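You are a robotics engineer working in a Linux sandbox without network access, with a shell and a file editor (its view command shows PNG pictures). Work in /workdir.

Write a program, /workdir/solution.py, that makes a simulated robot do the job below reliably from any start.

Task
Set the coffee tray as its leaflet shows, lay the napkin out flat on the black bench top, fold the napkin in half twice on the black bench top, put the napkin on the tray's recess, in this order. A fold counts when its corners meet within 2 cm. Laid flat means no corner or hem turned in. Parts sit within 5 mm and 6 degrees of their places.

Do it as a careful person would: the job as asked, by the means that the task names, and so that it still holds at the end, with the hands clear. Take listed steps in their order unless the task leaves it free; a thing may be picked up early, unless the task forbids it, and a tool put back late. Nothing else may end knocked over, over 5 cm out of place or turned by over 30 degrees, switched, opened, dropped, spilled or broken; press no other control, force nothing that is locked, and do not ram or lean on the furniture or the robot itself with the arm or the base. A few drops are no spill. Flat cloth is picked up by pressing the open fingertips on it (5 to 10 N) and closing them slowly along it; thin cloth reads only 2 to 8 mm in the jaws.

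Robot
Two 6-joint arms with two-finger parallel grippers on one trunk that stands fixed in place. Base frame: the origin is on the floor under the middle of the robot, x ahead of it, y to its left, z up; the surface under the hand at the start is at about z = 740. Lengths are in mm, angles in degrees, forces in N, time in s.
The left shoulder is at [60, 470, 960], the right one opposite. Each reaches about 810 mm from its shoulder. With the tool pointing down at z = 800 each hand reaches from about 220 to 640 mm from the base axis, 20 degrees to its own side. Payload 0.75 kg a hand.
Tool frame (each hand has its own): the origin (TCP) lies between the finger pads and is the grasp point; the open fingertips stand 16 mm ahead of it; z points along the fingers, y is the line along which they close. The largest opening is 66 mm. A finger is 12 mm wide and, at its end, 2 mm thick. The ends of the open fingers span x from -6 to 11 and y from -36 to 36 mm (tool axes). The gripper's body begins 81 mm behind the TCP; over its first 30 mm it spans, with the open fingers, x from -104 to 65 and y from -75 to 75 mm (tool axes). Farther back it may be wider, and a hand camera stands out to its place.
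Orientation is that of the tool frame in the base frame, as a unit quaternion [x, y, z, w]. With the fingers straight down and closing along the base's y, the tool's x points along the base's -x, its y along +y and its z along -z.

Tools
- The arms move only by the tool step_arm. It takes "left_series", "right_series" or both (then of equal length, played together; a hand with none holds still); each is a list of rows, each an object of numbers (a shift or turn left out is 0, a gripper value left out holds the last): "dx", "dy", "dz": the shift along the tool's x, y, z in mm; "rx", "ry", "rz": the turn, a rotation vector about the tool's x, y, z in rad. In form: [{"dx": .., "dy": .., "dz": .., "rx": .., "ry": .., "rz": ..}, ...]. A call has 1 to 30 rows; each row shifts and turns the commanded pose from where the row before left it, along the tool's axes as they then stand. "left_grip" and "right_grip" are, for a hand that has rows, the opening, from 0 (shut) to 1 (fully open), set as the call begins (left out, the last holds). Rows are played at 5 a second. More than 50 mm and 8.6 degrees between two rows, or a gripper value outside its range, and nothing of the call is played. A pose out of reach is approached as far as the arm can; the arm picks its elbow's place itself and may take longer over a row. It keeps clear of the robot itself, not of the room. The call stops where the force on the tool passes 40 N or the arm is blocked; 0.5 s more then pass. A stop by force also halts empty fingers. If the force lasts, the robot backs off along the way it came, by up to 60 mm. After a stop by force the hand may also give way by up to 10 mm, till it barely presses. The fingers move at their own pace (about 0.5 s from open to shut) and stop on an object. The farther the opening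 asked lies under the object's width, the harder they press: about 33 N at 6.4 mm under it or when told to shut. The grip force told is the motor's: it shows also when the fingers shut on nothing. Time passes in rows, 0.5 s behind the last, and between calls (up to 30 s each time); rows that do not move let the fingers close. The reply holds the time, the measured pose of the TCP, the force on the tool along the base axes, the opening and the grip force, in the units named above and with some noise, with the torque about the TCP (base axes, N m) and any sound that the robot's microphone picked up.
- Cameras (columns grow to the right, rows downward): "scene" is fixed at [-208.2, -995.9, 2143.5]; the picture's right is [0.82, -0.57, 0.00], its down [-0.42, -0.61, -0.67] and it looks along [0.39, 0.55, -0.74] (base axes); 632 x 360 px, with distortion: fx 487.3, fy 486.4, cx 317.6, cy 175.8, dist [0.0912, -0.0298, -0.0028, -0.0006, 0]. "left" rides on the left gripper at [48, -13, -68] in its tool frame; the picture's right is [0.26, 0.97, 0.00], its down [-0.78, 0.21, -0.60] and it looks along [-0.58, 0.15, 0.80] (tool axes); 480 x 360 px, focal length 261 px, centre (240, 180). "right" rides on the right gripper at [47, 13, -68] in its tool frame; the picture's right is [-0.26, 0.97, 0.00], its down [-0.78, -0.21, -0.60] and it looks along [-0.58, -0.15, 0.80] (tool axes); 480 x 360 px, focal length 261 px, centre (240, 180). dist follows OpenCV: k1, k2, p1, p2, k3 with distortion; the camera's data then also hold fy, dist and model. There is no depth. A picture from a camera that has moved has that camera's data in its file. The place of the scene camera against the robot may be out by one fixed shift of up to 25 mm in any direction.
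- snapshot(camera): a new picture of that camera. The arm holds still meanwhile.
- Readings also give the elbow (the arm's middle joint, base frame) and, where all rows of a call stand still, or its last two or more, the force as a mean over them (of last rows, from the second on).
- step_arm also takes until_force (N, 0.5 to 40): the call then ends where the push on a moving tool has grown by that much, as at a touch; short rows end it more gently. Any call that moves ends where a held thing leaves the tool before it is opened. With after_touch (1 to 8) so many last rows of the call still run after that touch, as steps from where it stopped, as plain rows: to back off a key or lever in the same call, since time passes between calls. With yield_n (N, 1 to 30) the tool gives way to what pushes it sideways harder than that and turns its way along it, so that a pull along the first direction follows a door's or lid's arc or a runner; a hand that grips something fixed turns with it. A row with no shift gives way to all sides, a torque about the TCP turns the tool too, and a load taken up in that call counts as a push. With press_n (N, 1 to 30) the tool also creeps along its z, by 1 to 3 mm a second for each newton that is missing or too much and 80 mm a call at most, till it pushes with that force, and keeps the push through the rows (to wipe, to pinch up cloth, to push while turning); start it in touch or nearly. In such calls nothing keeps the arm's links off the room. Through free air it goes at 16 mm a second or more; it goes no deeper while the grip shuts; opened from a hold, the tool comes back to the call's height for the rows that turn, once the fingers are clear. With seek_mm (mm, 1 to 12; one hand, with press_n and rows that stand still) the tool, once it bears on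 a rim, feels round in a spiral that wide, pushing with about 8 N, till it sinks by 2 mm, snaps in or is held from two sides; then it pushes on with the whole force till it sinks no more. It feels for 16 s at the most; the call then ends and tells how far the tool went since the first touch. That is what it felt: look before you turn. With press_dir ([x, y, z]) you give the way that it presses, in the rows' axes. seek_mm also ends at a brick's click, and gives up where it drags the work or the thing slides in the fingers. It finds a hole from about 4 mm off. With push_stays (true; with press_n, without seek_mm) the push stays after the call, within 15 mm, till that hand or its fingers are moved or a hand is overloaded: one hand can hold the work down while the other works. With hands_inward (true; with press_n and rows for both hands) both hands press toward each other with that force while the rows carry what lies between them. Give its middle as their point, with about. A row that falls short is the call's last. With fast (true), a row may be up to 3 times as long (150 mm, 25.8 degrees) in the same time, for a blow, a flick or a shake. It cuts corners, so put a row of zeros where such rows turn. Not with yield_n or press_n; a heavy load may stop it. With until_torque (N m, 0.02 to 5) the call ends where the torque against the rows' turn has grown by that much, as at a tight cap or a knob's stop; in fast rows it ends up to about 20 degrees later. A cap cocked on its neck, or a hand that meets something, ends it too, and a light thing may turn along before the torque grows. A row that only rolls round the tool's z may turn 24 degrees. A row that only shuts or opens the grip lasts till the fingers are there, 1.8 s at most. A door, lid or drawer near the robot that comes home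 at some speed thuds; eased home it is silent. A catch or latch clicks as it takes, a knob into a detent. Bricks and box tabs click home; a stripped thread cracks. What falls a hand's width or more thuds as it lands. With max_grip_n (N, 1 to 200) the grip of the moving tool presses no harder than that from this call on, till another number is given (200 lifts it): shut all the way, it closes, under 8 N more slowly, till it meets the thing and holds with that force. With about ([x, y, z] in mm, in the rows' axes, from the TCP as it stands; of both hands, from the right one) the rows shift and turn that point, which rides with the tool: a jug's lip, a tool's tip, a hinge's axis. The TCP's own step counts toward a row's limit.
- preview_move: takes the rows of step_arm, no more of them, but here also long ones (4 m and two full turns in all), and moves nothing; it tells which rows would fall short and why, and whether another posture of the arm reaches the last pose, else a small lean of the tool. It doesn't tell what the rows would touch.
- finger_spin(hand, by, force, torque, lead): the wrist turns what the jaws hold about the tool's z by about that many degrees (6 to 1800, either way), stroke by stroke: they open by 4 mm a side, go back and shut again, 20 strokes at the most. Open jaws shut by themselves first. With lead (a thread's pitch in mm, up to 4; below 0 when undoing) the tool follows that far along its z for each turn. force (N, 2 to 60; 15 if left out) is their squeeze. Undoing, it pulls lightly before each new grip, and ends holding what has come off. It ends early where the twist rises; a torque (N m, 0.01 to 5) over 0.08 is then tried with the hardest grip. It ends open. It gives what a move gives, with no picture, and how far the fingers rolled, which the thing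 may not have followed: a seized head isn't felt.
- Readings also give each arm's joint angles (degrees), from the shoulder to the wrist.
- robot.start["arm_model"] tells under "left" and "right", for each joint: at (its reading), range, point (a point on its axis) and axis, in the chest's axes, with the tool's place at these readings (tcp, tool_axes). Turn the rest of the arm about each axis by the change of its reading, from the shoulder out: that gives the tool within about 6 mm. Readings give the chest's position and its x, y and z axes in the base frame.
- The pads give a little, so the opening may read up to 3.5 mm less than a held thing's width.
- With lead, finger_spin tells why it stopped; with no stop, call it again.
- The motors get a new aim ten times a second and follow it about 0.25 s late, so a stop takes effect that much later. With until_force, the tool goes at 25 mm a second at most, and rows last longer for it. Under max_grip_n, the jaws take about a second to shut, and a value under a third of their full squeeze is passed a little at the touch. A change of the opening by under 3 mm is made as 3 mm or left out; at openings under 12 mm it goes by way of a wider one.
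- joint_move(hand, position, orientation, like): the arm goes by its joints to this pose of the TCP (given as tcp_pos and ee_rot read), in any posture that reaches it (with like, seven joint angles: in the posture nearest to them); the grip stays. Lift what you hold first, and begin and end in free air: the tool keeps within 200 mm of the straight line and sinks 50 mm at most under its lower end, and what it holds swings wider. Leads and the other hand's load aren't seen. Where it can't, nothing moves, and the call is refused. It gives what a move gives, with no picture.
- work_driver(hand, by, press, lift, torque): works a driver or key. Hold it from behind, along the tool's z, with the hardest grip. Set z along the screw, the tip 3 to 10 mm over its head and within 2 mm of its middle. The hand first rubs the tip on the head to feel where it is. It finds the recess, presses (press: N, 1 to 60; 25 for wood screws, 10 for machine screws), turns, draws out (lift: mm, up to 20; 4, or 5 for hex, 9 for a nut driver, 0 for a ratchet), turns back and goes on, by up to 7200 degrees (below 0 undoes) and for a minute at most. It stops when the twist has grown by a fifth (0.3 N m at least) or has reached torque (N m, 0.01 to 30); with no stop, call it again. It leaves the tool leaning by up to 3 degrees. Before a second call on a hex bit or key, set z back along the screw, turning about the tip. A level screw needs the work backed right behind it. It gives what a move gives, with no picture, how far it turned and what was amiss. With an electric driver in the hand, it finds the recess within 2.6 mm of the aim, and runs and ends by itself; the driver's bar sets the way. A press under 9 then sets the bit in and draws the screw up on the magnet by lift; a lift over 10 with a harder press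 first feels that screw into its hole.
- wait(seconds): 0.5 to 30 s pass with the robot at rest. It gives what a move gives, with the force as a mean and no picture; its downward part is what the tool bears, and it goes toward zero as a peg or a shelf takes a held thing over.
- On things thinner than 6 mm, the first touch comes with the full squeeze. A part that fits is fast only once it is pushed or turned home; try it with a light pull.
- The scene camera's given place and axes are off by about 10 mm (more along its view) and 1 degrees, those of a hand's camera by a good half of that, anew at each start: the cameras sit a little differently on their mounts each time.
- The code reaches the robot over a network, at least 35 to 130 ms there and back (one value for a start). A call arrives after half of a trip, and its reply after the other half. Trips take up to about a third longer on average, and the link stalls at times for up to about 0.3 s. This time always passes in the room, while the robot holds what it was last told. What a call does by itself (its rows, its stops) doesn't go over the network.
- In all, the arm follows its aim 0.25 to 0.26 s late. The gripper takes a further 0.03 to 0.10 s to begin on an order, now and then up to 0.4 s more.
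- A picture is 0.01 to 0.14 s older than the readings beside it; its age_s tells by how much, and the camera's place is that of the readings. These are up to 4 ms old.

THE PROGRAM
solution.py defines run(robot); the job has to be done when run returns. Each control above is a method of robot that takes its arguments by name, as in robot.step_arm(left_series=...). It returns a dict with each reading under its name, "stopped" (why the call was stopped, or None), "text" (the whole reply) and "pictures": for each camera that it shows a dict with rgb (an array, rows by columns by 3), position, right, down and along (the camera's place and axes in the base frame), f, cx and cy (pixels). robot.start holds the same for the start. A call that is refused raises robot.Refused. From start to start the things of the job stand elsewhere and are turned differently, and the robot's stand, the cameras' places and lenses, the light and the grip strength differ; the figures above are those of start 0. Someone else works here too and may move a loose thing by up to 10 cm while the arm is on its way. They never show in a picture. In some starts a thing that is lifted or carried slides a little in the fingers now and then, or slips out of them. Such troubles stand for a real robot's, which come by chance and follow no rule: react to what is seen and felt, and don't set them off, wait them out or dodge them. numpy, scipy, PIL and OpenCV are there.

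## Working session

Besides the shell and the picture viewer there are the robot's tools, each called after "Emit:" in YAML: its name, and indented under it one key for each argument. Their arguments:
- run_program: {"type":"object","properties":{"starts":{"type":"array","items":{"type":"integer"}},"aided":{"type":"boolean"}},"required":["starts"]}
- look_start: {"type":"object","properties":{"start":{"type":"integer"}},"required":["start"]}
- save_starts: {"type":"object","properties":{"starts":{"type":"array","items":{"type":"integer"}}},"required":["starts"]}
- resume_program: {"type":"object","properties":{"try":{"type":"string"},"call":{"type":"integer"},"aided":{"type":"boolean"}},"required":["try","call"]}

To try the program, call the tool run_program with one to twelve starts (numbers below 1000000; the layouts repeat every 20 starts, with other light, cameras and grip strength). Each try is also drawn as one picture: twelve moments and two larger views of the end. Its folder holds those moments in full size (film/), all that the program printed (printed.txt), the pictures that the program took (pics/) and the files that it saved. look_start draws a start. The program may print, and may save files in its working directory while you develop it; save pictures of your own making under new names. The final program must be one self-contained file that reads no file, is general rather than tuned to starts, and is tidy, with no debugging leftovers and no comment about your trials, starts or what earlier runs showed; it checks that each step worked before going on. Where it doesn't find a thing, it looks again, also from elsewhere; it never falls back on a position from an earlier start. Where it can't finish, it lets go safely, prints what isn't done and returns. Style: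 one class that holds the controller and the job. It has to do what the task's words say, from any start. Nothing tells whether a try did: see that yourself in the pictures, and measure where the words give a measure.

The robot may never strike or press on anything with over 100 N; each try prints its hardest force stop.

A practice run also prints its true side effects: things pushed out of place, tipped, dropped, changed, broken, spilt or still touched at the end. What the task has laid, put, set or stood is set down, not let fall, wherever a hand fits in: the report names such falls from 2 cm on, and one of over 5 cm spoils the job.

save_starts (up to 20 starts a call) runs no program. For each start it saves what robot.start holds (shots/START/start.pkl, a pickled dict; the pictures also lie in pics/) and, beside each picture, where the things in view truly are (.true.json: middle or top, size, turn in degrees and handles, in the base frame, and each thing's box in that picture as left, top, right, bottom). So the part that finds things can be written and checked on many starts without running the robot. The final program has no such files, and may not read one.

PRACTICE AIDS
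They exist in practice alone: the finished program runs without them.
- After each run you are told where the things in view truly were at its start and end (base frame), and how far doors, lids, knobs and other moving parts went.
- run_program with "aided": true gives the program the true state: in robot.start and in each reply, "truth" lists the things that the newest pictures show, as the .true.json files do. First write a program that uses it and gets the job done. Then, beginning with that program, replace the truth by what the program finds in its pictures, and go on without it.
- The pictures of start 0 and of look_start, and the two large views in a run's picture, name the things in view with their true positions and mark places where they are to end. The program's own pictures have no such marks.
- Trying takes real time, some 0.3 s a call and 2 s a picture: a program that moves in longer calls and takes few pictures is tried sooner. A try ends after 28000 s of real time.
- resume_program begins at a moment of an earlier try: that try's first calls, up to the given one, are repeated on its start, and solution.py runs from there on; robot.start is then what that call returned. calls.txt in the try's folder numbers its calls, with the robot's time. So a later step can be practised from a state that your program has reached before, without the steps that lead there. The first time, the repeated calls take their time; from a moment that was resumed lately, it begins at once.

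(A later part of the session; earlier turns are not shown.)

```bash
cd /workdir; ls runs | tail -5; wc -l src/*.py; cat exp/n1.py; cat exp/common.py
```

```text
092_start2
092_start3
092_start4
092_start5
092_start7
    79 src/00_head.py
    90 src/05_helpers.py
   241 src/10_arm.py
   113 src/20_camera.py
   236 src/30_tray.py
    73 src/40_room.py
   189 src/42_parts_see.py
   291 src/45_parts_move.py
   126 src/50_napkin.py
   187 src/60_cloth.py
   284 src/65_spread.py
   161 src/70_fold.py
    46 src/80_dev.py
     4 src/90_run.py
  2120 total
exec(open('/workdir/exp/common.py').read())
class Budget(Exception): pass
LIMIT=[200]
_lift=CoffeeTrayJob.lift_napkin
def lift(J,o):
    if J.robot.n>LIMIT[0]: raise Budget()
    return _lift(J,o)
CoffeeTrayJob.lift_napkin=lift
_ft=CoffeeTrayJob.folded_to
def ft(J,o,size):
    ok=_ft(J,o,size); g=J.corner_gaps(); J.log('VERDICT',ok)
    return ok if g is None else g[1]<30 if np.ndim(size) else g[-1]<40
CoffeeTrayJob.folded_to=ft
def run(robot):
    import traceback,os
    J,x=begin(robot); J.gap2=56; J.log('TY',x.ty,'gap2',J.gap2)
    if os.environ.get('DRY')and os.environ.get('AIR'):
        CoffeeTrayJob.smooth_out=lambda J,o:(o,False); low=CoffeeTrayJob.lowest_corner
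        CoffeeTrayJob.lowest_corner=lambda J:(low(J),J.tip('left')+[20,10,-350])[1]
    elif os.environ.get('DRY'):
        CoffeeTrayJob.folded_to=lambda J,o,s:(_ft(J,o,s),True)[1]; CoffeeTrayJob.smooth_out=lambda J,o:(o,True)
    try: J.do_napkin(); J.log('RESULT done')
    except Budget: J.log('RESULT budget')
    except Exception: J.log('RESULT',traceback.format_exc()[-600:])
    J.leave()
class X:
    def __init__(s,J,robot): s.J=J; s.robot=robot; s.ty=round((J.estimate[35]+72)/100)*100-72
    def W(s,p):
        "truth -> calibrated world"
        return s.J.on_tray(np.array(p,float)-[460,s.ty,0])
    def tc(s): return s.W(s.J.truth()['own_corners'])
    def uv(s,tag):
        J=s.J; o=J.on_bench(0,0); t=J.truth(); J.log(tag,(s.tc()-o).round().astype(int).tolist(),t['lies_open'],t['top_z']-740,'tips',[(J.tip(h)-o).round().astype(int).tolist() for h in('right','left')],[J.gap[h] for h in('right','left')])
def begin(robot):
    "calibrated job with virtual parts"
    import os,json
    robot=Rec(robot)
    if os.environ.get('DRY'):
        J,_=restore(CoffeeTrayJob,robot,*os.environ['DRY'].split())
        return J,X(J,robot)
    key=lambda s:'%.0f %.0f %.0f'%tuple(np.round(s['pictures']['scene']['position']))
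    known=json.load(open('/workdir/dev/cal.json'))
    if key(robot.start) in known:
        J,_=restore(CoffeeTrayJob,robot,known[key(robot.start)],'cal'); J.note(robot.start); J.command=dict(J.reading); J.adrift=set(SIDE); J.heading={}
        J.park('right')
    else:
        J=CoffeeTrayJob(robot); J.locate_tray()
        for h in SIDE: J.calibrate_arm(h); J.park(h)
        J.done=list(PARTS); J.parts={n:J.place_of(n) for n in PARTS}; J.mark('cal')
    return J,X(J,robot)
def variant():
    import os
    L=open('/workdir/dev/queue.txt').read().split('\n')
    if not os.environ.get('DRY'): open('/workdir/dev/queue.txt','w').write('\n'.join(L[1:]))
    return L[0].split()
def spread4(x,tag):
    C=x.tc(); x.uv(tag); x.J.log(tag,'SPREAD',round(max(length(a-b) for a in C for b in C)))
```

```bash
cd /workdir; cat src/60_cloth.py src/65_spread.py
```

```text
    # ---------------------------------------------------------------- handling cloth

    def tip(self, hand):
        position, axes = self.pose(hand)
        return position + axes @ TIP

    def leaning(self, hand, tip, heading):
        """Tool pose with the fingertips at or near `tip`, leaning no more than the reach and the hold ask for."""
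        outward, slant = bearing(tip - self.shoulder(hand)), 28 * (hand == "right" and self.caught)
        roll = np.clip(outward - heading, -162, 162)
        leans = sorted(np.arange(-40.0, 95.0), key=lambda lean: abs(lean - slant))
        for short in np.arange(0.0, 300.0, 5.0):
            near = tip - short * direction(outward)
            for lean in leans if short == 0 else np.arange(20.0, 95.0, 3.0):
                axes = tool_axes(outward, lean) @ turn("z", roll)
                q = self.joints_for(hand, near - axes @ TIP, axes)
                if q[1] < JOINT_HIGH[1] - 3 and 32 < q[2] < 150 and abs(q[3]) < 90 and 16 < q[4] < 112:
                    if lean < 20 or self.clearance(near - axes @ TIP, axes, 0) > 4:
                        return near - axes @ TIP, axes
                    if lean > slant:
                        break
        return tip - axes @ TIP, axes

    def steady(self, paths):
        """Smooths joint paths over a hanging cloth's period, so that they do not set it swinging."""
        weights = np.convolve(np.full(5, 0.2), np.full(4, 0.25))
        padded = {hand: np.array([self.joints(hand)] * 7 + path + path[-1:] * 7) for hand, path in paths.items()}
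        return {hand: list(np.stack([np.convolve(q, weights, "valid") for q in path.T], 1)) for hand, path in padded.items()}

    def carry(self, ways, step=26.0, **options):
        """Leads one hand or both along waypoints, each a point and the bearing in which the held cloth leaves it."""
        marks = {}
        for hand, way in ways.items():
            rows = [np.r_[self.tip(hand), self.heading[hand]]]
            for point, inward in way:
                heading = rows[-1][3] + wrap(inward + self.twist[hand] - rows[-1][3])
                roll = heading - bearing(point - self.shoulder(hand))
                rows.append(np.r_[point, heading - 360 * np.sign(roll) * (abs(roll) > 205)])
            marks[hand] = np.array(rows)
        moves = np.array([np.diff(m, axis=0) for m in marks.values()])
        counts = np.maximum(length(moves[..., :3]) / step, np.abs(moves[..., 3]) / 7.0).max(0)
        times = np.concatenate([k + np.arange(1, n + 1) / n for k, n in enumerate(np.ceil(counts + 1e-6))])
        paths = {}
        for hand, m in marks.items():
            samples = np.stack([np.interp(times, np.arange(len(m)), column) for column in m.T], 1)
            first = self.pose(hand)[1]
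            rest = spin_vector(self.leaning(hand, m[0, :3], m[0, 3])[1].T @ first)
            paths[hand] = []
            for t, row in zip(times, samples):
                position, axes = self.leaning(hand, row[:3], row[3])
                tip, axes = position + axes @ TIP, axes @ spin(rest * max(0.0, 1 - t))
                paths[hand].append(self.joints_for(hand, tip - axes @ TIP, axes))
            self.heading[hand] = m[-1, 3]
        return self.follow(self.steady(paths), **options)

    def pivot(self, hand, axes):
        """Turns the tool about its fingertips."""
        tip, start = self.tip(hand), self.pose(hand)[1]
        rotation = spin_vector(axes @ start.T)
        turns = [spin(k * rotation) @ start for k in np.linspace(0, 1, int(length(rotation) / 7) + 2)[1:]]
        return self.follow({hand: [self.joints_for(hand, tip - now @ TIP, now) for now in turns]}, rest=3)

    def pinch_pose(self, hand, point, line):
        """Heading and tool orientation, with level jaws, that reach a point on the bench; nearly along `line`."""
        outward = bearing(point - self.shoulder(hand))
        best = None
        for change, reverse in itertools.product(sorted(range(-90, 91, 6), key=abs), (0, 180)):
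            way = outward + wrap(wrap(line + change - outward, 180) + reverse)
            for tilt in sorted(range(-45, 52, 3), key=abs) if abs(way - outward) < 145 else ():
                axes, cost = tool_axes(way, tilt), abs(tilt) + 0.5 * abs(change) + reverse / 9
                if best is not None and cost >= best[0]:
                    break
                at = point - axes @ TIP
                if (all(self.reaches(hand, at + z * UP, axes, 3) for z in (0, 30)) and self.room_beside(hand, at, axes) > 12
                        and self.clearance(at, axes, 46, (), point[2] > BENCH_Z + 3) > 5):
                    best = cost, way, axes
        return best and best[1:]

    def hover(self, hand, point, axes, gap, height=12.0):
        """Brings the fingertips down to just over a point on the bench."""
        at = point - axes @ TIP
        if length((self.tip(hand) - point)[:2]) > 60 or length(spin_vector(self.pose(hand)[1].T @ axes)) > 25:
            self.swing_to(hand, at + 50 * UP - 30 * axes[:, 2], axes, gap=gap)
        self.line_to(hand, at + (height + 14) * UP, axes, gap=gap)
        self.line_to(hand, at + (height + 1) * UP, axes, step=8, rest=2)
        self.settle(hand, at + height * UP, axes, TIP, within=(2.0, max(1.0, height / 3), 1.0), tries=4)

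    def touch_down(self, hand, point, axes, gap, force):
        """Presses the fingertips on a point of the cloth."""
        self.hover(hand, point, axes, gap)
        self.line_to(hand, point + 3 * UP - axes @ TIP, axes, step=5)
        return self.bear_down(hand, force, point[2] + 2)

    def slide(self, hand, shift, force=0.0, step=10.0, **options):
        """Moves the fingertips level by `shift`, bearing down with the given force."""
        start = self.pose(hand)
        path = self.straight(hand, start, (start[0] + shift, start[1]), step)
        return self.follow({hand: [q + self.give(hand, q, -force * UP) for q in path]}, **options)

    def pinch(self, hand, point, inward, gap=36.0, press=6.0):
        """Presses the open fingertips on the cloth and closes them slowly; tells whether they hold it.

        The pleat that they raise runs along the bearing `inward`.
        """
        pose = self.pinch_pose(hand, point, inward)
        if pose is None:
            return False
        self.heading[hand], axes = pose
        self.twist[hand] = wrap(pose[0] - inward)
        self.touch_down(hand, point, axes, gap, press)
        say = lambda tag: self.log(tag, hand, self.gap[hand], self.tip(hand) - point, self.reply[hand + "_ft_force"], round(inward), round(self.heading[hand]), round(np.degrees(np.arccos(-axes[2, 2])))) #DEV
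        say("press") #DEV
        self.set_gap(hand, 0, max_grip_n=7)
        self.set_gap(hand, 0, max_grip_n=200)
        say("firm") #DEV
        return 0.9 < self.gap[hand] < 15

    def holds_cloth(self, hand):
        """Whether the jaws read a pleat; a corner that was caught flat in the air is too thin to read."""
        return self.gap[hand] < 15 and (self.gap[hand] > 0.15 or hand == "right" and self.caught)

    def let_go(self, hand, gap=36.0):
        """Opens the fingers and draws them off the cloth."""
        self.set_gap(hand, gap)
        position, axes = self.pose(hand)
        self.line_to(hand, position + [0, 0, 50] - 30 * axes[:, 2])

    def ease_off(self, hands, gap=36.0):
        """Lets go on the bench: the fingertips press as they open, which spreads their pleat again."""
        for hand in hands:
            self.bear_down(hand, 3.0, BENCH_Z + 4)
            self.set_gap(hand, gap)
        for hand in hands:
            position, axes = self.pose(hand)
            self.line_to(hand, position + 20 * UP - 5 * axes[:, 2], step=8)
            self.line_to(hand, position + 35 * UP - 60 * axes[:, 2])

    def trail(self, hand):
        """Lays the napkin, which hangs from one hand, down along the free bench."""
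        self.set_gap(OTHER[hand], OPENING)
        self.use(hand)
        if hand == "left":
            way = [(self.on_bench(130, 140, 380), -135.0), (self.on_bench(290, 310, 8), -135.0)]
        else:
            way = [(self.on_bench(*self.home(), z) + run * direction(30), 30.0) for run, z in ((self.farthest(30), 330), (0, 8))]
        self.carry({hand: way}, rest=1)

    def put_down(self, hands=("left", "right")):
        """Sets down what these hands still hold of the napkin; the right hand then goes out of the way."""
        for _ in range(2):
            holding = [hand for hand in SIDE if self.holds_cloth(hand)]
            if any(self.tip(hand)[2] > BENCH_Z + 45 for hand in holding if hand in hands):
                self.log("ALOFT", holding) #DEV
                if len(holding) == 2:
                    self.lay_down(1, length(self.tip("left") - self.tip("right")) - 5)
                else:
                    self.trail(holding[0])
        for hand in hands:
            if self.gap[hand] < 20:
                if self.holds_cloth(hand) and self.tip(hand)[2] < BENCH_Z + 20:
                    self.ease_off([hand])
                else:
                    self.let_go(hand)
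        if "right" in hands:
            self.caught = False
            self.park("right")

    def drag(self, point, shift, skim=0.0, hand="left"):
        """Draws the napkin along by the shut fingertips, which first skim up to `point` over it."""
        way = unit(shift)
        poses = [self.pinch_pose(hand, place, bearing(way)) for place in (point - skim * way, point + shift)]
        if None in poses:
            return False
        self.heading[hand], axes = max(poses, key=lambda pose: pose[1][2, 2])
        self.hover(hand, point - skim * way, axes, 0, 4.0 if skim else 12.0)
        self.line_to(hand, point + 3 * UP - axes @ TIP, axes, step=10, rest=1)
        self.bear_down(hand, 4.0, point[2] + 2)
        self.slide(hand, shift, 4.0, rest=1)
        self.line_to(hand, self.pose(hand)[0] + 45 * UP)
        return True

    def shift_napkin(self, outline, shift, hand="left", floor=BENCH_Z):
        """Draws the napkin along by the edge that leads, in line with its middle so that it does not turn."""
        offsets = outline.points - outline.middle
        edge = outline.points[np.argmax(unit(offsets) @ unit(shift))]
        return self.drag(at_height(edge, floor) - 22 * unit(shift), shift, hand=hand)

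    # ---------------------------------------------------------------- taking hold of the napkin

    @staticmethod
    def corner_flaw(corner):
        """How unlike a true, flat corner of the napkin a corner of its outline is."""
        return min(abs(corner.angle - 89) + 3 * corner.blunt + 0.4 * max(0, 90 - min(corner.runs)), 70)

    @staticmethod
    def hold_point(corner, deeper=0.0):
        """Where both fingers land on the cloth at a corner."""
        return corner.tip + (np.clip(28 / np.tan(np.radians(corner.angle / 2)), 28, 36) + deeper) * corner.inward

    def within_reach(self, hand, corner, askew=90.0):
        pose = self.pinch_pose(hand, self.hold_point(corner), bearing(corner.inward))
        return pose is not None and abs(wrap(pose[0] - bearing(corner.inward), 180)) <= askew

    def corner_near(self, outline, spot):
        return min(self.napkin_corners(outline), key=lambda c: length(c.tip - spot) + self.corner_flaw(c), default=None)

    def take_corner(self, hand, place, wider=0):
        """Looks at a place from near by, and pinches the napkin at the corner that lies there."""
        for attempt in range(3):
            outline = self.outline_near(hand, place, 270 + 30 * attempt)
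            corners = [c for c in self.napkin_corners(outline) if length(c.tip - place) < 45] if outline else []
            corners = [c for c in corners if self.within_reach(hand, c)]
            if corners:
                corner = min(corners, key=lambda c: length(c.tip - place) + 0.3 * self.corner_flaw(c))
                place = corner.tip
                self.log("corner", hand, (corner.tip - self.on_bench(0, 0))[:2].round(), round(corner.angle), corner.runs, round(self.corner_flaw(corner))) #DEV
                if self.pinch(hand, self.hold_point(corner, wider), bearing(corner.inward), 36 + wider, 8 + attempt):
                    return True
                self.let_go(hand)
                wider += 4
        return False

    def present(self, outline):
        """Shifts the napkin until the right hand can pinch its near right corner; gives the outline then, or None."""
        for _ in range(4):
            corner = self.corner_near(outline, self.on_bench(0, 20))
            if corner is None:
                return None
            nearest = self.to_tray(outline.points, self.bench)[:, 0].min() - BENCH_FREE[0, 0]
            if nearest > -8 and self.within_reach("right", corner, 40):
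                return outline
            shift = self.on_bench(15, 25) - corner.tip
            shift[0] = max(shift[0], 5 - nearest)
            self.log("present", shift.round()) #DEV
            if not self.shift_napkin(outline, shift):
                return None
            outline = self.survey_napkin()
        return None

    def take_two_corners(self, outline, toward):
        """Pinches the near right corner with the right hand, and with the left the corner that lies that way from it."""
        first = self.corner_near(outline, self.on_bench(0, 20))
        second = self.corner_near(outline, first.tip + NAPKIN * direction(toward))
        if not 150 < length(second.tip - first.tip) < NAPKIN + 25:
            return False
        self.use("right")
        return self.take_corner("right", first.tip) and self.take_corner("left", second.tip)

    def home(self):
        """The place on the bench (u, v) where the right hand best holds the napkin's near right corner."""
        v = np.clip(95 - self.on_bench(0, 0)[1], 30, 85)
        return min(45, v - 4), v

    def hem_hold(self, outline, corner):
        """A place on the longer hem of a corner, and the bearing into the cloth there.

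        Hung between it and the opposite corner, the napkin's other two corners come to lie apart.
        """
        k = int(np.argmax(corner.runs))
        inward = np.cross(UP, corner.sides[k]) * (1 - 2 * k)
        point = corner.tip + np.clip(corner.runs[k] - 20, 30, 80) * corner.sides[k] + 24 * inward
        if cv2.pointPolygonTest(outline.points[:, :2].astype(np.float32), tuple(point[:2]), True) < 18:
            return self.hold_point(corner), bearing(corner.inward)
        return point, bearing(inward)

    def lift_napkin(self, outline):
        """Hangs the napkin up high from the left hand: by a hem near a clean corner, or else by its middle."""
        holds = [self.hem_hold(outline, corner) for corner in sorted(self.napkin_corners(outline), key=self.corner_flaw)]
        holds = [hold for hold in holds if self.pinch_pose("left", *hold)][:2] + [(outline.middle, -45.0)]
        top = self.on_bench(100, np.clip(155 - self.on_bench(0, 0)[1], 45, 150), 680)
        for point, inward in holds:
            self.log("kite", (point - self.on_bench(0, 0))[:2].round()); self.tell("from", point) #DEV
            if self.pinch("left", point, inward, 38, 8):
                self.carry({"left": [(point + 70 * UP, inward), (at_height(0.5 * (point + top), BENCH_Z + 400), inward),
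                                     (top, bearing(top - self.shoulder("left")))]}, step=32, rest=3)
                if self.holds_cloth("left"):
                    return True
            self.let_go("left")
        return False

    def lowest_corner(self):
        """Where the napkin's lowest corner hangs under the left hand, as the right hand sees it from two sides; or None."""
        top, slabs, offsets = self.tip("left"), [], []
        for aside in (22, -22):
            axes = tool_axes(bearing(top - self.shoulder("right")) + aside, 48)
            self.swing_to("right", self.aim("right", top - 330 * UP, 310, axes), axes, gap=OPENING, rest=3)
            view = self.snap("right")
            across = np.cross(UP, unit(at_height(top - view.eye, 0)))
            grid = top - np.arange(130.0, 460.0)[:, None, None] * UP + np.arange(-150.0, 150.0)[:, None] * across
            red, green, blue = np.moveaxis(self.from_above(view, view.rgb * view.free[..., None], grid) + 8, -1, 0)
            cloth = ndimage.binary_opening((np.log(red / green) > 0.2) & (np.log(red / blue) > 0.3), iterations=1)
            labels = ndimage.label(cloth)[0]
            sizes = np.bincount(labels[:60].ravel(), minlength=2)[1:]
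            rows, columns = np.nonzero(labels == 1 + sizes.argmax())
            self.draw_air(view, grid, rows, columns) #DEV
            if sizes.max() < 400:
                return None
            low = rows > rows.max() - 22
            ray = unit(grid[rows.max() - 16, int(columns[low].mean())] - view.eye)
            slabs.append(np.eye(3) - np.outer(ray, ray))
            offsets.append(slabs[-1] @ view.eye)
        point = np.linalg.solve(sum(slabs), sum(offsets))
        self.log("lowest", (point - top).round(), round(length(slabs[0] @ point - offsets[0]), 1)); self.tell("low", point) #DEV
        return point if length((point - top)[:2]) < 120 and length(slabs[0] @ point - offsets[0]) < 12 else None

    def level_hold(self, point):
        """A nearly level orientation in which the right hand reaches a point in the air, and its heading; or None."""
        outward = bearing(point - self.shoulder("right"))
        for tilt, aside in itertools.product((90, 82, 74), (32, 24, 16, 0)):
            axes = tool_axes(outward + aside, tilt)
            if all(self.reaches("right", point + off, axes, 4) for off in (0, -55 * UP, -55 * UP - 50 * axes[:, 2])):
                return axes, outward + aside
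        return None

    def catch_corner(self):
        """Takes the hanging napkin's lowest corner with the right hand, whose open jaws rise round it."""
        for _ in range(4):
            point, top = self.lowest_corner(), self.tip("left")
            inward = self.heading["left"] - self.twist["left"]
            hold = point is not None and self.level_hold(point)
            if hold:
                (axes, self.heading["right"]), self.twist["right"] = hold, 0.0
                at = point - 5 * axes[:, 2]
                self.swing_to("right", at - 55 * UP - 50 * axes[:, 2], axes)
                self.line_to("right", at - 45 * UP, axes)
                self.line_to("right", at, axes, step=14, rest=2)
                self.settle("right", at, axes, within=(4.0, 3.0, 5.0), tries=1)
                self.set_gap("right", 0)
                self.log("caught", self.gap["right"], (self.pose("right")[0] - at).round(1), round(length(self.tip("left") - at)), self.joints("right").round()); self.tell("caught", at) #DEV
                self.caught = True
                return True
            nearer = 30 * unit(at_height(self.shoulder("right") - top, 0)) * (point is not None and not hold)
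            self.carry({"left": [(top + nearer, inward + 45)]}, rest=3)
        return False

    def take_outermost(self, outline, way):
        """Pinches with the left hand the corner that stands out farthest along a bearing."""
        anchor = at_height(self.tip("right"), BENCH_Z)
        corners = [c for c in self.napkin_corners(outline) if length(c.tip - anchor) > 165 and self.within_reach("left", c)]
        corners.sort(key=lambda c: 0.7 * self.corner_flaw(c) - c.tip @ direction(way) + max(length(c.tip - anchor) - 295, 0))
        self.draw("holds", outline, corners, marks=[c.tip for c in corners[:1]]) #DEV
        return bool(corners) and self.take_corner("left", corners[0].tip, 3)

    # ---------------------------------------------------------------- laying the napkin flat

    def hoist(self, spacing, stroke, inward):
        """Lifts the napkin with both hands, and leads the right hand through a stroke with the left one beside it.

        A row of the stroke holds u, v, the height and the bearing of the left hand.  `inward` gives, for the right and
        the left hand, the angle from that bearing at which the cloth leaves it.
        """
        left, right = self.tip("left"), self.tip("right")
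        line = stroke[0][3] + wrap(bearing(left - right) - stroke[0][3]) * (length((left - right)[:2]) > 130)
        first = np.r_[(right - self.on_bench(0, 0))[:2], stroke[0][2], line]
        ways = {"right": [], "left": []}
        for u, v, z, line in [*np.linspace(first, stroke[0], 2 + int(abs(line - stroke[0][3]) / 25)), *stroke[1:]]:
            position, axes = self.leaning("right", self.on_bench(u, v, z), line + inward[0] + self.twist["right"])
            ways["right"].append((position + axes @ TIP, line + inward[0]))
            ways["left"].append((position + axes @ TIP + spacing * direction(line), line + inward[1]))
        self.carry(ways, rest=1)
        return all(map(self.holds_cloth, SIDE))

    def farthest(self, way):
        """How far from its home the right hand can carry the hanging napkin along a bearing."""
        for run in range(330, 0, -10):
            tip = self.on_bench(*self.home(), 300) + run * direction(way)
            if length(tip - self.shoulder("right")) < 792:
                return run

    def stretch(self, side):
        """Hangs the napkin between the hands and draws them apart until it is taut; gives their distance then, or None."""
        (u, v), line = self.home(), 64.0
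        spans, pulls = [length(self.tip("left") - self.tip("right")) - 22], []
        self.hoist(spans[0], [(u + 30, v + 10, 330, line)], (-30.0 * side, -150.0 * side))
        while all(map(self.holds_cloth, SIDE)):
            self.slide("left", 12 * direction(line), step=6, rest=1)
            pulls.append(-direction(line) @ self.reply["left_ft_force"])
            spans.append(length(self.tip("left") - self.tip("right")))
            self.log("pull", round(spans[-1]), round(pulls[-1], 1), round(direction(line) @ self.reply["right_ft_force"], 1), *self.gap.values()) #DEV
            if spans[-1] > 336 or len(pulls) > 1 and (spans[-1] - spans[-2] < 7 or pulls[-1] > np.median(pulls[:-1]) + 2):
                self.tell("taut", self.tip("right")) #DEV
                return spans[-1] - 4
        return None

    def lay_down(self, side, span):
        """Lays the napkin down toward the robot (side 1) or the tray (side -1); gives the bearing of the line between the hands.

        The right hand holds the near right corner, and the left one a place `span` from it.
        """
        (u, v), splay = self.home(), np.interp(span, (280, 350), (45.0, 17.0))
        drop = np.interp(span, (120, 256, 340), (350, 295, 230))
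        if side > 0:
            first, last = np.array([[u + min(self.farthest(0), drop + 15), v, 45 + splay], [u, v, 45 + splay]])
            low = max(drop - first[0] + u, 6.0)
            ending = [(0.1, 12), (0, 6)] if low < 40 else [(0, low), (0, 25)]
        else:
            far = min(v + self.farthest(90), 290)
            near = np.clip(far - drop - 15, -50, v)
            line = max(np.interp(span, (310, 350), (25.0, 35.0)), np.degrees(np.arcsin(np.clip((80 - near) / span, 0, 1))))
            first, last = np.array([[u - 10, far, line + np.clip(0.3 * (drop + 15 - far + near), 0, 25)], [60, near, line]])
            ending = [(0.12, 55), (0, 50)]
        self.log("LAY", "toward" if side > 0 else "sideways", round(span), *self.gap.values()) #DEV
        stroke = [(0.8, drop + 30), (1, drop + 8), (1, drop), (1, drop - 5), (0.83, drop - 55), *ending]
        self.hoist(span, [np.insert(last + share * (first - last), 2, z) for share, z in stroke], (-side * splay, side * (splay - 180)))
        if ending[-1][1] > 15:
            onward = 20 * direction(last[2] + 90 * side)
            self.carry({"left": [(at_height(self.tip("left"), BENCH_Z + 8) + onward, self.heading["left"] - self.twist["left"])]})
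        self.tell("laid", self.on_bench(0, 0)) #DEV
        return last[2]

    def open_out(self):
        """From the hold on one corner, lays the napkin down folded across, takes a neighbouring corner and lays it out."""
        span = self.stretch(-1)
        if span:
            line = self.lay_down(-1, span)
            self.put_down(["left"])
            span = self.take_outermost(self.survey_napkin(), line + np.interp(span, (280, 350), (125, 90))) and self.stretch(1)
        if span:
            self.lay_down(1, span)

    def faults(self, outline):
        """For each corner from the near right one anticlockwise, and the hem after it: above 1 where it is not flat."""
        tips, corners = self.frame_of(outline).tips, []
        hems = length(np.roll(tips, -1, 0) - tips)
        local = outline.points[:, None] - tips
        along = unit(np.roll(tips, -1, 0) - tips)
        inside, share = np.cross(along, local)[..., 2], np.sum(along * local, -1) / hems
        sags = np.where((inside < 70) & (share > 0.25) & (share < 0.75), inside, 0).max(0)
        for tip in tips:
            corner = self.corner_near(outline, tip)
            corners.append(max(abs(corner.angle - 89) / 14, corner.blunt / 6) if corner and length(corner.tip - tip) < 15 else 3.0)
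        self.log("faults %.2f" % outline.share, np.round(corners, 1), hems.round(), sags.round(), length(tips[:2] - tips[2:]).round()) #DEV
        return np.array(corners), np.maximum((NAPKIN - hems) / 16, sags / 9)

    def smooth_out(self, outline):
        """Draws the napkin's corners outward one by one; gives its outline, and whether it lies flat."""
        drawn, best, idle = np.zeros(4), 0.0, 0
        while True:
            corners, hems = self.faults(outline)
            edges = self.to_tray(outline.points, self.bench)[:, :2].min(0) - BENCH_FREE[0]
            if max(*corners, *hems) < 1 and outline.share > 0.94 and edges.min() > -3:
                return outline, True
            best, idle = (outline.share, 0) if outline.share > best + 0.01 else (best, idle + 1)
            if idle > (3 if best > 0.92 else 1):
                return outline, False
            frame = self.frame_of(outline)
            ends = self.to_tray(frame.tips + 20 * frame.outward, self.bench)[:, :2] - BENCH_FREE[0]
            cramped = (ends.min(1) < 2) | (ends[:, 1] > 375)
            short = (np.sqrt(2) * NAPKIN - length(frame.tips - np.roll(frame.tips, 2, 0))) / 15
            need = np.minimum(corners, 3) + 0.5 * (hems + np.roll(hems, 1)) + short
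            k = int(np.argmax(need - 1.5 * drawn))
            k = next((j % 4 for j in (k, k + 2, k + 1, k + 3) if not cramped[j % 4]), k)
            drawn[k] += 1
            self.log("DRAG", k, need.round(1), cramped * 1) #DEV
            self.drag(frame.tips[k] - 18 * frame.outward[k], 26 * frame.outward[k], 30.0)
            outline = self.survey_napkin()

    def lay_flat(self):
        """Works the napkin until it lies flat, and gives its outline."""
        for _ in range(12):
            self.put_down()
            outline = self.survey_napkin()
            self.mark("c%d" % self.robot.n) #DEV
            if outline.share > 0.72:
                outline, flat = self.smooth_out(outline)
                if flat:
                    return outline
            if self.lift_napkin(outline) and self.catch_corner():
                self.open_out()
        raise self.Trouble("the napkin could not be laid flat")
```

```bash
cd /workdir; cat src/70_fold.py src/80_dev.py src/90_run.py
```

```text
    # ---------------------------------------------------------------- folding

    def lower_corners(self):
        """The left and right corner that lie on the bench under the held half, as the left hand sees them; or None."""
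        held, corners = self.tip("left"), []
        for heading, lean, outward in ((-110, 8, 135), (-58, -27, 225)):
            self.pivot("left", spin(lean * direction(-15)) @ tool_axes(heading))
            self.heading["left"] = heading
            outline = self.napkin_outline([self.napkin_view(self.snap("left"))], reach_over=15.0)
            if outline is None:
                return None
            ahead = np.where(outline.points[:, 0] < held[0] - 50, outline.points @ direction(outward), -np.inf)
            index = int(ahead.argmax())
            self.draw("laid", outline, marks=[outline.points[index]]) #DEV
            if not outline.sighted[(index + np.arange(-8, 9)) % len(ahead)].all():
                return None
            corners.append(outline.points[index] + 2 * direction(outward))
        self.tell("view", self.on_bench(0, 0)); self.log("lower", (np.array(corners) - self.on_bench(0, 0))[:, :2].round().tolist(), round(length(corners[0] - corners[1]))) #DEV
        return corners

    def fold_once(self, spacing=250.0):
        """Folds the napkin, held by its near corners, by laying down its lower half and turning back over it."""
        for attempt, splay in enumerate((45.0, 25.0, 60.0)):
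            stroke = ((50, 200), (0, 305), (0, 300), (0, 295), (50, 240), (165, 125))
            if not self.hoist(spacing, [(u, self.home()[1], z, 90.0) for u, z in stroke], (-splay, splay - 180)):
                return False
            corners = self.lower_corners()
            if corners and abs(length(corners[0] - corners[1]) - NAPKIN) < 18 + 5 * attempt:
                break
        else:
            corners = None
        self.mark("view%d" % self.robot.n) #DEV
        if corners is None:
            self.lay_down(1, spacing)
            return False
        middle, line = np.mean(corners, 0), bearing(corners[0] - corners[1])
        for stroke, step in ((((125, 115), (100, 92), (75, 70)), 26.0), (((60, 58), (45, 45), (32, 20), (27, 7)), 14.0)):
            self.carry({hand: [(middle + back * direction(line - 90) - side * spacing / 2 * direction(line) + z * UP,
                                line - 90 + 45 * side) for back, z in stroke] for hand, side in SIDE.items()}, step, rest=2)
        self.tell("down", self.on_bench(0, 0)) #DEV
        held = all(map(self.holds_cloth, SIDE))
        self.ease_off(SIDE)
        return held

    def folded_to(self, outline, size):
        """Whether an outline is a clean rectangle of this size."""
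        frame = self.frame_of(outline)
        missing = length(frame.corners - frame.tips)
        self.log("SHAPE", frame.size.round(), missing.round(), "fill %.3f" % (outline.share * NAPKIN ** 2 / frame.size.prod()), "turn", round(bearing(frame.axes[0])), "true", self.corner_gaps()) #DEV
        return bool(np.all(np.abs(frame.size - size) < 14) and missing.max() < 22)

    def fold_again(self, outline):
        """Folds the strip in half: lifted by its middle line, its halves hang side by side and are laid down together."""
        frame = self.frame_of(outline)
        point, way = frame.middle + [-10, 3] @ frame.axes, bearing(frame.axes[0])
        if not self.pinch("left", point, way, getattr(self, "gap2", 56), 7):
            return False
        self.tell("mid", self.on_bench(0, 0)) #DEV
        stroke = ((330, 190), (250, 124), (80, 15), (50, 8))
        self.carry({"left": [(point + 120 * UP, way), (point + 190 * UP, way), (self.on_bench(120, *stroke[0]), 0)]}, rest=2)
        self.tell("hang", self.on_bench(0, 0)) #DEV
        self.carry({"left": [(self.on_bench(120, v, z), 0) for v, z in stroke[1:]]}, rest=2)
        held = self.holds_cloth("left")
        self.let_go("left")
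        return held

    def fold_twice(self, outline):
        """Folds the flat napkin twice; gives its outline then, or None where a fold has gone amiss."""
        outline = self.present(outline)
        if not (outline and self.take_two_corners(outline, 90) and self.fold_once()):
            return None
        self.put_down()
        self.mark("f1_%d" % self.robot.n) #DEV
        outline = self.folded_outline("left", self.on_bench(110, 180), 350)
        if not (self.folded_to(outline, (NAPKIN / 2, NAPKIN)) and self.fold_again(outline)):
            return None
        self.mark("f2_%d" % self.robot.n) #DEV
        outline = self.folded_outline("left", self.on_bench(125, 120), 270)
        self.look_down("left", self.frame_of(outline).corners[3] + [20, -20, 0], 170) #DEV
        return outline if self.folded_to(outline, NAPKIN / 2) else None

    # ---------------------------------------------------------------- the napkin's way to the tray

    def lift_to_recess(self, hand, outline):
        """Takes the folded napkin by the crease that faces the tray, and draws it over the rim into the recess."""
        frame = self.frame_of(outline)
        back, crease, left = frame.axes[1], bearing(frame.axes[0]), direction(90 + self.estimate[TRAY_POSE][2])
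        point = frame.middle - (frame.size[1] / 2 - 20) * back
        goal = self.on_tray([RECESS_U, -36.0, RECESS_Z])
        if not self.pinch(hand, point, crease, 40, 10):
            self.let_go(hand)
            return
        way = bearing(left) - 90
        self.carry({hand: [(point + 30 * UP - 10 * back, crease), (point + 50 * UP - 35 * back, crease),
                           (goal + 70 * left + 42 * UP, way)]}, rest=1)
        self.carry({hand: [(goal + 15 * left + 20 * UP, way), (goal + 10 * UP, way)]}, step=14, rest=2)
        self.let_go(hand)

    def put_in_recess(self, outline):
        """Brings the folded napkin to the middle of the recess; tells whether it lies there, still folded."""
        middle = self.on_tray([RECESS_U, 0.0, RECESS_Z])
        hand = "left" if length((middle - self.shoulder("left"))[:2]) < 670 else "right"
        for attempt in range(5):
            self.use(hand)
            off = self.to_tray(outline.middle)[:2] - [RECESS_U, 0.0]
            self.log("OFF", off.round()) #DEV
            if length(off) < 14 + 2 * attempt:
                return True
            if off[1] > TRAY_HALF[1] - 30:
                self.lift_to_recess(hand, outline)
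            else:
                self.shift_napkin(outline, at_height(middle - outline.middle, 0), hand, RECESS_Z)
            outline = self.folded_outline(hand, middle, 280)
            if not self.folded_to(outline, NAPKIN / 2):
                return False
        return False

    def do_napkin(self):
        """Lays the napkin flat, folds it and puts it on the tray, beginning anew where a step goes amiss."""
        for attempt in range(5):
            self.done = [step for step in self.done if step in PARTS]
            outline = self.lay_flat()
            self.done.append("flat")
            self.mark("flat%d" % self.robot.n) #DEV
            outline = self.fold_twice(outline)
            if outline:
                self.done.append("folded")
                if self.put_in_recess(outline):
                    self.done.append("placed")
                    return
        raise self.Trouble("the napkin's folds did not come out")

    # ---------------------------------------------------------------- the whole job

    def leave(self):
        """Sets down whatever the hands still hold, and takes them clear."""
        for hand in SIDE:
            if 15 < self.gap[hand] < OPENING - 4 and self.reply[hand + "_gripper_force"] > 5:
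                self.line_to(hand, at_height(self.pose(hand)[0], BENCH_Z + 15), step=6, until_force=12)
                self.release(hand, OPENING)
        if self.estimate[TRAY_POSE].any():
            self.put_down()
        self.park("left")

    def work(self):
        """Does the job, and prints how it stands."""
        try:
            self.locate_tray()
            for hand in SIDE:
                self.calibrate_arm(hand)
                self.park(hand)
            self.set_tray()
            self.do_napkin()
        except (self.Trouble, self.robot.Refused) as trouble:
            print("Stopped:", trouble)
        self.leave()
        steps = {**{name: "setting the " + name for name in PARTS}, "flat": "laying the napkin flat",
                 "folded": "folding the napkin", "placed": "putting the napkin on the recess"}
        undone = [words for step, words in steps.items() if step not in self.done]
        print("Not done: %s." % ", ".join(undone) if undone else "The tray is set, and the folded napkin lies on its recess.")
    def log(self, *a): #DEV
        print("%6.1f #%d" % (self.reply.get("time_s", 0), getattr(self.robot, "n", 0)), *a, file=open("log.txt", "a")) #DEV
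    def peek(self, tag, camera="scene"): #DEV
        r = self.robot.snapshot(camera=camera) #DEV
        cv2.imwrite("peek_%03d_%s.png" % (self.robot.n, tag), np.asarray(r["pictures"][camera]["rgb"])[..., ::-1]) #DEV
        for t in r.get("truth") or []: #DEV
            if t["name"] == "napkin": self.log("TRUTH", tag, np.array(t["own_corners"]).astype(int).tolist(), t["lies_open"], t["top_z"]) #DEV
    def mark(self, tag, **extra): #DEV
        save(self, self.robot, tag, **extra) #DEV
    def draw(self, tag, outline, corners=(), marks=()): #DEV
        im, grid = self.picture #DEV
        im = np.where(im[..., 1:2] > 0, self.mosaic[..., ::-1] * 1.3, 0).clip(0, 255).astype(np.uint8).copy() #DEV
        px = lambda p: tuple(int(round(v)) for v in (self.to_tray(p) - self.to_tray(grid[0, 0]))[1::-1]) #DEV
        for p, s in zip(outline.points[::3], outline.sighted[::3]) if outline else (): cv2.circle(im, px(p), 0, (0, 255, 0) if s else (255, 0, 255)) #DEV
        for k in corners: #DEV
            cv2.line(im, px(k.tip), px(k.tip + 22 * k.inward), (255, 255, 0)) #DEV
            cv2.putText(im, "%d %d/%d" % (k.angle, *k.runs), px(k.tip), 0, 0.45, (255, 255, 255)) #DEV
        for p in marks: cv2.circle(im, px(p), 3, (255, 0, 0), -1) #DEV
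        cv2.imwrite("map_%03d_%s.png" % (self.robot.n, tag), im) #DEV
    def truth(self, name="napkin"): #DEV
        return next((t for t in self.reply.get("truth") or [] if name in t["name"]), None) #DEV
    def tell(self, tag, origin=(0, 0, 0)): #DEV
        t = self.truth() #DEV
        if t: self.log("TRUTH", tag, (np.array(t["own_corners"]) - origin).astype(int).tolist(), t["lies_open"], t["top_z"]) #DEV
    def true_part(self, name): #DEV
        LONG = dict(glass='small water glass', dish='brass candle dish', pumpkin='mini pumpkin', pot='red sugar pot', jug='little cream jug', saucer='little saucer', cup='green coffee cup', lid='wooden sugar lid', candle='night light candle') #DEV
        t, tray = self.truth(LONG[name]), self.truth("oak coffee tray") #DEV
        if tray: self.true_tray = tray #DEV
        if not t or not hasattr(self, "true_tray"): return None #DEV
        yaw = t["yaw"] + {"jug": 180, "pumpkin": 90}.get(name, 0) #DEV
        c = np.array([*t["centre"][:2], t["foot_top_z"][0]]) - (8.5 * direction(yaw) if name == "cup" else 0) #DEV
        ty = wrap(self.true_tray["yaw"], 90) #DEV
        return self.on_tray(self.to_tray(c, [*self.true_tray["centre"][:2], ty])), yaw - ty + self.estimate[36], t["tilt"] #DEV
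    def miss_of(self, part): #DEV
        t = self.true_part(part.name) #DEV
        return t and "%s y%s t%d" % ((t[0] - part.foot).round(1), "" if part.yaw is None else round(wrap(t[1] - part.yaw, PARTS[part.name].period)), t[2]) #DEV
    def check_parts(self): #DEV
        for n, p in self.parts.items(): #DEV
            t = self.true_part(n) #DEV
            if t and (length(t[0] - p.foot) > 4.5 or t[2] > 3): self.log("!! OFF", n, self.miss_of(p)) #DEV
    def corner_gaps(self): #DEV
        t = self.truth() #DEV
        if t: C = np.array(t["own_corners"]); return sorted(round(length(a - b)) for a, b in itertools.combinations(C, 2)) #DEV
    def draw_air(self, view, grid, rows, columns): #DEV
        im = self.from_above(view, view.rgb, grid)[..., ::-1].clip(0, 255).astype(np.uint8).copy(); m = np.zeros(im.shape[:2], np.uint8); m[rows, columns] = 1 #DEV
        cv2.drawContours(im, cv2.findContours(m, cv2.RETR_EXTERNAL, cv2.CHAIN_APPROX_NONE)[0], -1, (0, 255, 0)); cv2.imwrite("air_%03d_low.png" % self.robot.n, im) #DEV


def run(robot):
    CoffeeTrayJob(robot).work()
```

```bash
cd /workdir; cat src/50_napkin.py; grep -n "def run" solution.py; tail -20 solution.py | head -5
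```

```text
    # ---------------------------------------------------------------- seeing the napkin

    def on_bench(self, u, v, height=0.0):
        """A point over the bench, counted from the near right corner of its free part."""
        return self.on_tray([BENCH_FREE[0, 0] + u, BENCH_FREE[0, 1] + v, BENCH_Z + height], self.bench)

    def napkin_view(self, view):
        """Takes the other hand and all that stands on the tray out of a picture's mask."""
        view.free = self.tray_free(view)
        other = OTHER[view.camera]
        position, axes = self.pose(other)
        for piece in self.finger_pieces(self.gap[other]) + [box_corners(*box) for box in BODY_BOXES]:
            self.blank(view, view.free, position + piece @ axes.T)
        return view

    def orange(self, view):
        """How much more orange than the bench each pixel of a picture is; against the tray's oak it takes more."""
        red, green, blue = np.moveaxis(view.rgb + 8, -1, 0)
        beside = view.free.copy()
        self.blank(view, beside, self.on_tray(box_corners([*-TRAY_HALF, BENCH_Z], [*TRAY_HALF, RIM_Z])))
        tint = np.log(red / blue)
        grey = np.clip(np.percentile(np.append(tint[beside > 0], 0.0), 15) + 0.05, -0.2, 0.15)
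        return np.where(beside > 0, 0.55 * (tint - grey), np.log(red / green) - 0.4 * grey - 0.3).astype(np.float32)

    def napkin_outline(self, views, reach_over=90.0, floor=BENCH_Z):
        """The napkin's outline, running anticlockwise; which of it is in sight; its middle; the share of it that shows."""
        grid = self.on_tray(self.level_grid(BENCH_FREE[0] - [40, reach_over], BENCH_FREE[1] + [0, 40], floor + 2, 1.0), self.bench)
        orange = np.full(grid.shape[:2], np.inf)
        self.mosaic = np.zeros(grid.shape) #DEV
        for view in views:
            seen, tint = self.from_above(view, view.free, grid) > 0.99, self.from_above(view, self.orange(view), grid)
            self.mosaic = np.where((seen & (tint < orange + 0.1))[..., None], self.from_above(view, view.rgb, grid), self.mosaic) #DEV
            orange = np.where(seen, np.minimum(orange, tint), orange)
        seen = np.isfinite(orange)
        cloth = ndimage.binary_opening(seen & (orange > 0.22), iterations=1)
        contours = cv2.findContours(cloth.astype(np.uint8), cv2.RETR_EXTERNAL, cv2.CHAIN_APPROX_NONE)[0]
        contour = max(contours, key=cv2.contourArea, default=None)
        self.picture = np.dstack([cloth, seen, np.clip(np.where(seen, orange, 0), 0, 1)]) * 255.0, grid #DEV
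        if contour is None or cv2.contourArea(contour) < 300:
            return None
        columns, rows = contour[:, 0].T
        points = ndimage.gaussian_filter1d(grid[rows, columns], 1.5, axis=0, mode="wrap")
        sighted = ndimage.binary_erosion(seen, iterations=3)[rows, columns]
        run = np.r_[0.0, np.cumsum(length(np.roll(points, -1, 0) - points))]
        even = np.arange(0, run[-1], 1.0)
        points = np.stack([np.interp(even, run[:-1], column) for column in points.T], 1)
        sighted = np.interp(even, run[:-1], sighted) > 0.99
        slices = np.cross(points, np.roll(points, -1, 0))[:, 2] / 2
        middle = at_height(slices @ (points + np.roll(points, -1, 0)) / (3 * slices.sum()), floor)
        order = slice(None, None, 1 if slices.sum() > 0 else -1)
        return Record(points=at_height_all(points[order], floor), sighted=sighted[order], middle=middle,
                      share=abs(slices.sum()) / NAPKIN ** 2)

    @staticmethod
    def napkin_corners(outline, reach=45):
        """The outline's corners, each with its tip, angle, inward direction and the straight runs beside it."""
        points, count = outline.points, len(outline.points)
        before, after = (unit(np.roll(points, k, 0) - points) for k in (20, -20))
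        bend = np.degrees(np.arctan2(np.cross(after, before)[:, 2], np.sum(before * after, 1))) % 360
        corners = []
        for index in np.flatnonzero((bend == ndimage.minimum_filter1d(bend, 31, mode="wrap")) & (bend < 140)):
            if not outline.sighted[(index + np.arange(-25, 26)) % count].all():
                continue
            sides, runs = [], []
            for way in (1, -1):
                side = points[(index + way * np.arange(5, min(300, count // 2))) % count]
                near = side[:reach - 5]
                along = np.linalg.svd(near - near.mean(0), full_matrices=False)[2][0]
                along *= np.sign(along @ (near[-1] - near[0]))
                astray = length(np.cross(side - near.mean(0), along)) > 4.0 + 0.07 * np.arange(len(side))
                sides.append((near.mean(0), along))
                runs.append(5 + int(astray.argmax() if astray.any() else len(side)))
            (a, along_a), (b, along_b) = sides
            angle = np.degrees(np.arccos(np.clip(along_a @ along_b, -1, 1)))
            meet = a + along_a * np.cross(b - a, along_b)[2] / max(np.cross(along_a, along_b)[2], 0.1)
            tip = meet if length(meet - points[index]) < 6 else points[index]
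            corners.append(Record(tip=at_height(tip, BENCH_Z), angle=angle, inward=unit(along_a + along_b), runs=runs,
                                  sides=(along_a, along_b), blunt=length(meet - points[index]), index=index))
        return corners

    @staticmethod
    def frame_of(outline):
        """The least rectangle around an outline.

        It has a middle, axes (away from the robot, and to the left), sizes along these, and corners from the near right
        one anticlockwise; `tips` are the outline's outermost points toward those corners.
        """
        axes = direction(wrap(cv2.minAreaRect(outline.points[:, :2].astype(np.float32))[2], 90) + np.array([0.0, 90.0]))
        local, signs = (outline.points - outline.middle) @ axes.T, np.array([[-1, -1], [1, -1], [1, 1], [-1, 1]])
        middle, size = outline.middle + 0.5 * (local.min(0) + local.max(0)) @ axes, np.ptp(local, axis=0)
        return Record(middle=middle, axes=axes, size=size, corners=middle + 0.5 * signs * size @ axes,
                      tips=outline.points[(local @ signs.T).argmax(0)], outward=unit(signs @ axes))

    def survey_napkin(self):
        """The napkin's outline, seen from high above by the left hand."""
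        middle, ways = (self.on_bench(215, 190), (-50, 25)) if self.gap["right"] > 20 else (self.on_bench(270, 240), (-20, 40))
        ways = sorted(ways, key=lambda way: abs(wrap(way - self.heading.get("left", 0))))
        for shift, reach_over in (([0, 0, 0], 90.0), ([-60, -90, 0], 240.0), ([30, 90, 0], 240.0)):
            views = [self.napkin_view(self.look_down("left", middle + shift, 470, way)) for way in ways]
            outline = self.napkin_outline(views, reach_over)
            self.draw("survey", outline, self.napkin_corners(outline) if outline else []); self.tell("survey %.2f" % (outline.share if outline else 0), self.on_bench(0, 0)) #DEV
            if outline and outline.share > 0.06:
                return outline
        raise self.Trouble("the napkin is not to be seen")

    def outline_near(self, hand, place, distance=270.0):
        """The part of the napkin's outline that a hand sees from near a place."""
        target = place - 20 * unit(at_height(place - self.shoulder(hand), 0))
        outline = self.napkin_outline([self.napkin_view(self.look_down(hand, target, distance))])
        self.draw("near" + hand[0], outline, self.napkin_corners(outline) if outline else [], [place]); self.tell("near", self.on_bench(0, 0)) #DEV
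        return outline

    def folded_outline(self, hand, place, distance):
        """The whole outline of the folded napkin, from two close pictures or, if it lies elsewhere, from more."""
        self.use(hand)
        for _ in range(3):
            outward = bearing(place - self.shoulder(hand))
            views = [self.napkin_view(self.look_down(hand, place, distance, outward + aside)) for aside in (-35, 35)]
            outline = self.napkin_outline(views, 240.0, place[2])
            self.draw("folded", outline); self.tell("folded", self.on_bench(0, 0)) #DEV
            if outline and outline.sighted.mean() > 0.93 and length(outline.middle - place) < 70:
                return outline
            place, distance = (outline.middle if outline else place), distance + 50
        self.use("left")
        return self.survey_napkin()
2119:def run(robot):
2138:def run(robot):
    if J.robot.n>LIMIT[0]: raise Budget()
    return _lift(J,o)
CoffeeTrayJob.lift_napkin=lift
_ft=CoffeeTrayJob.folded_to
def ft(J,o,size):
```

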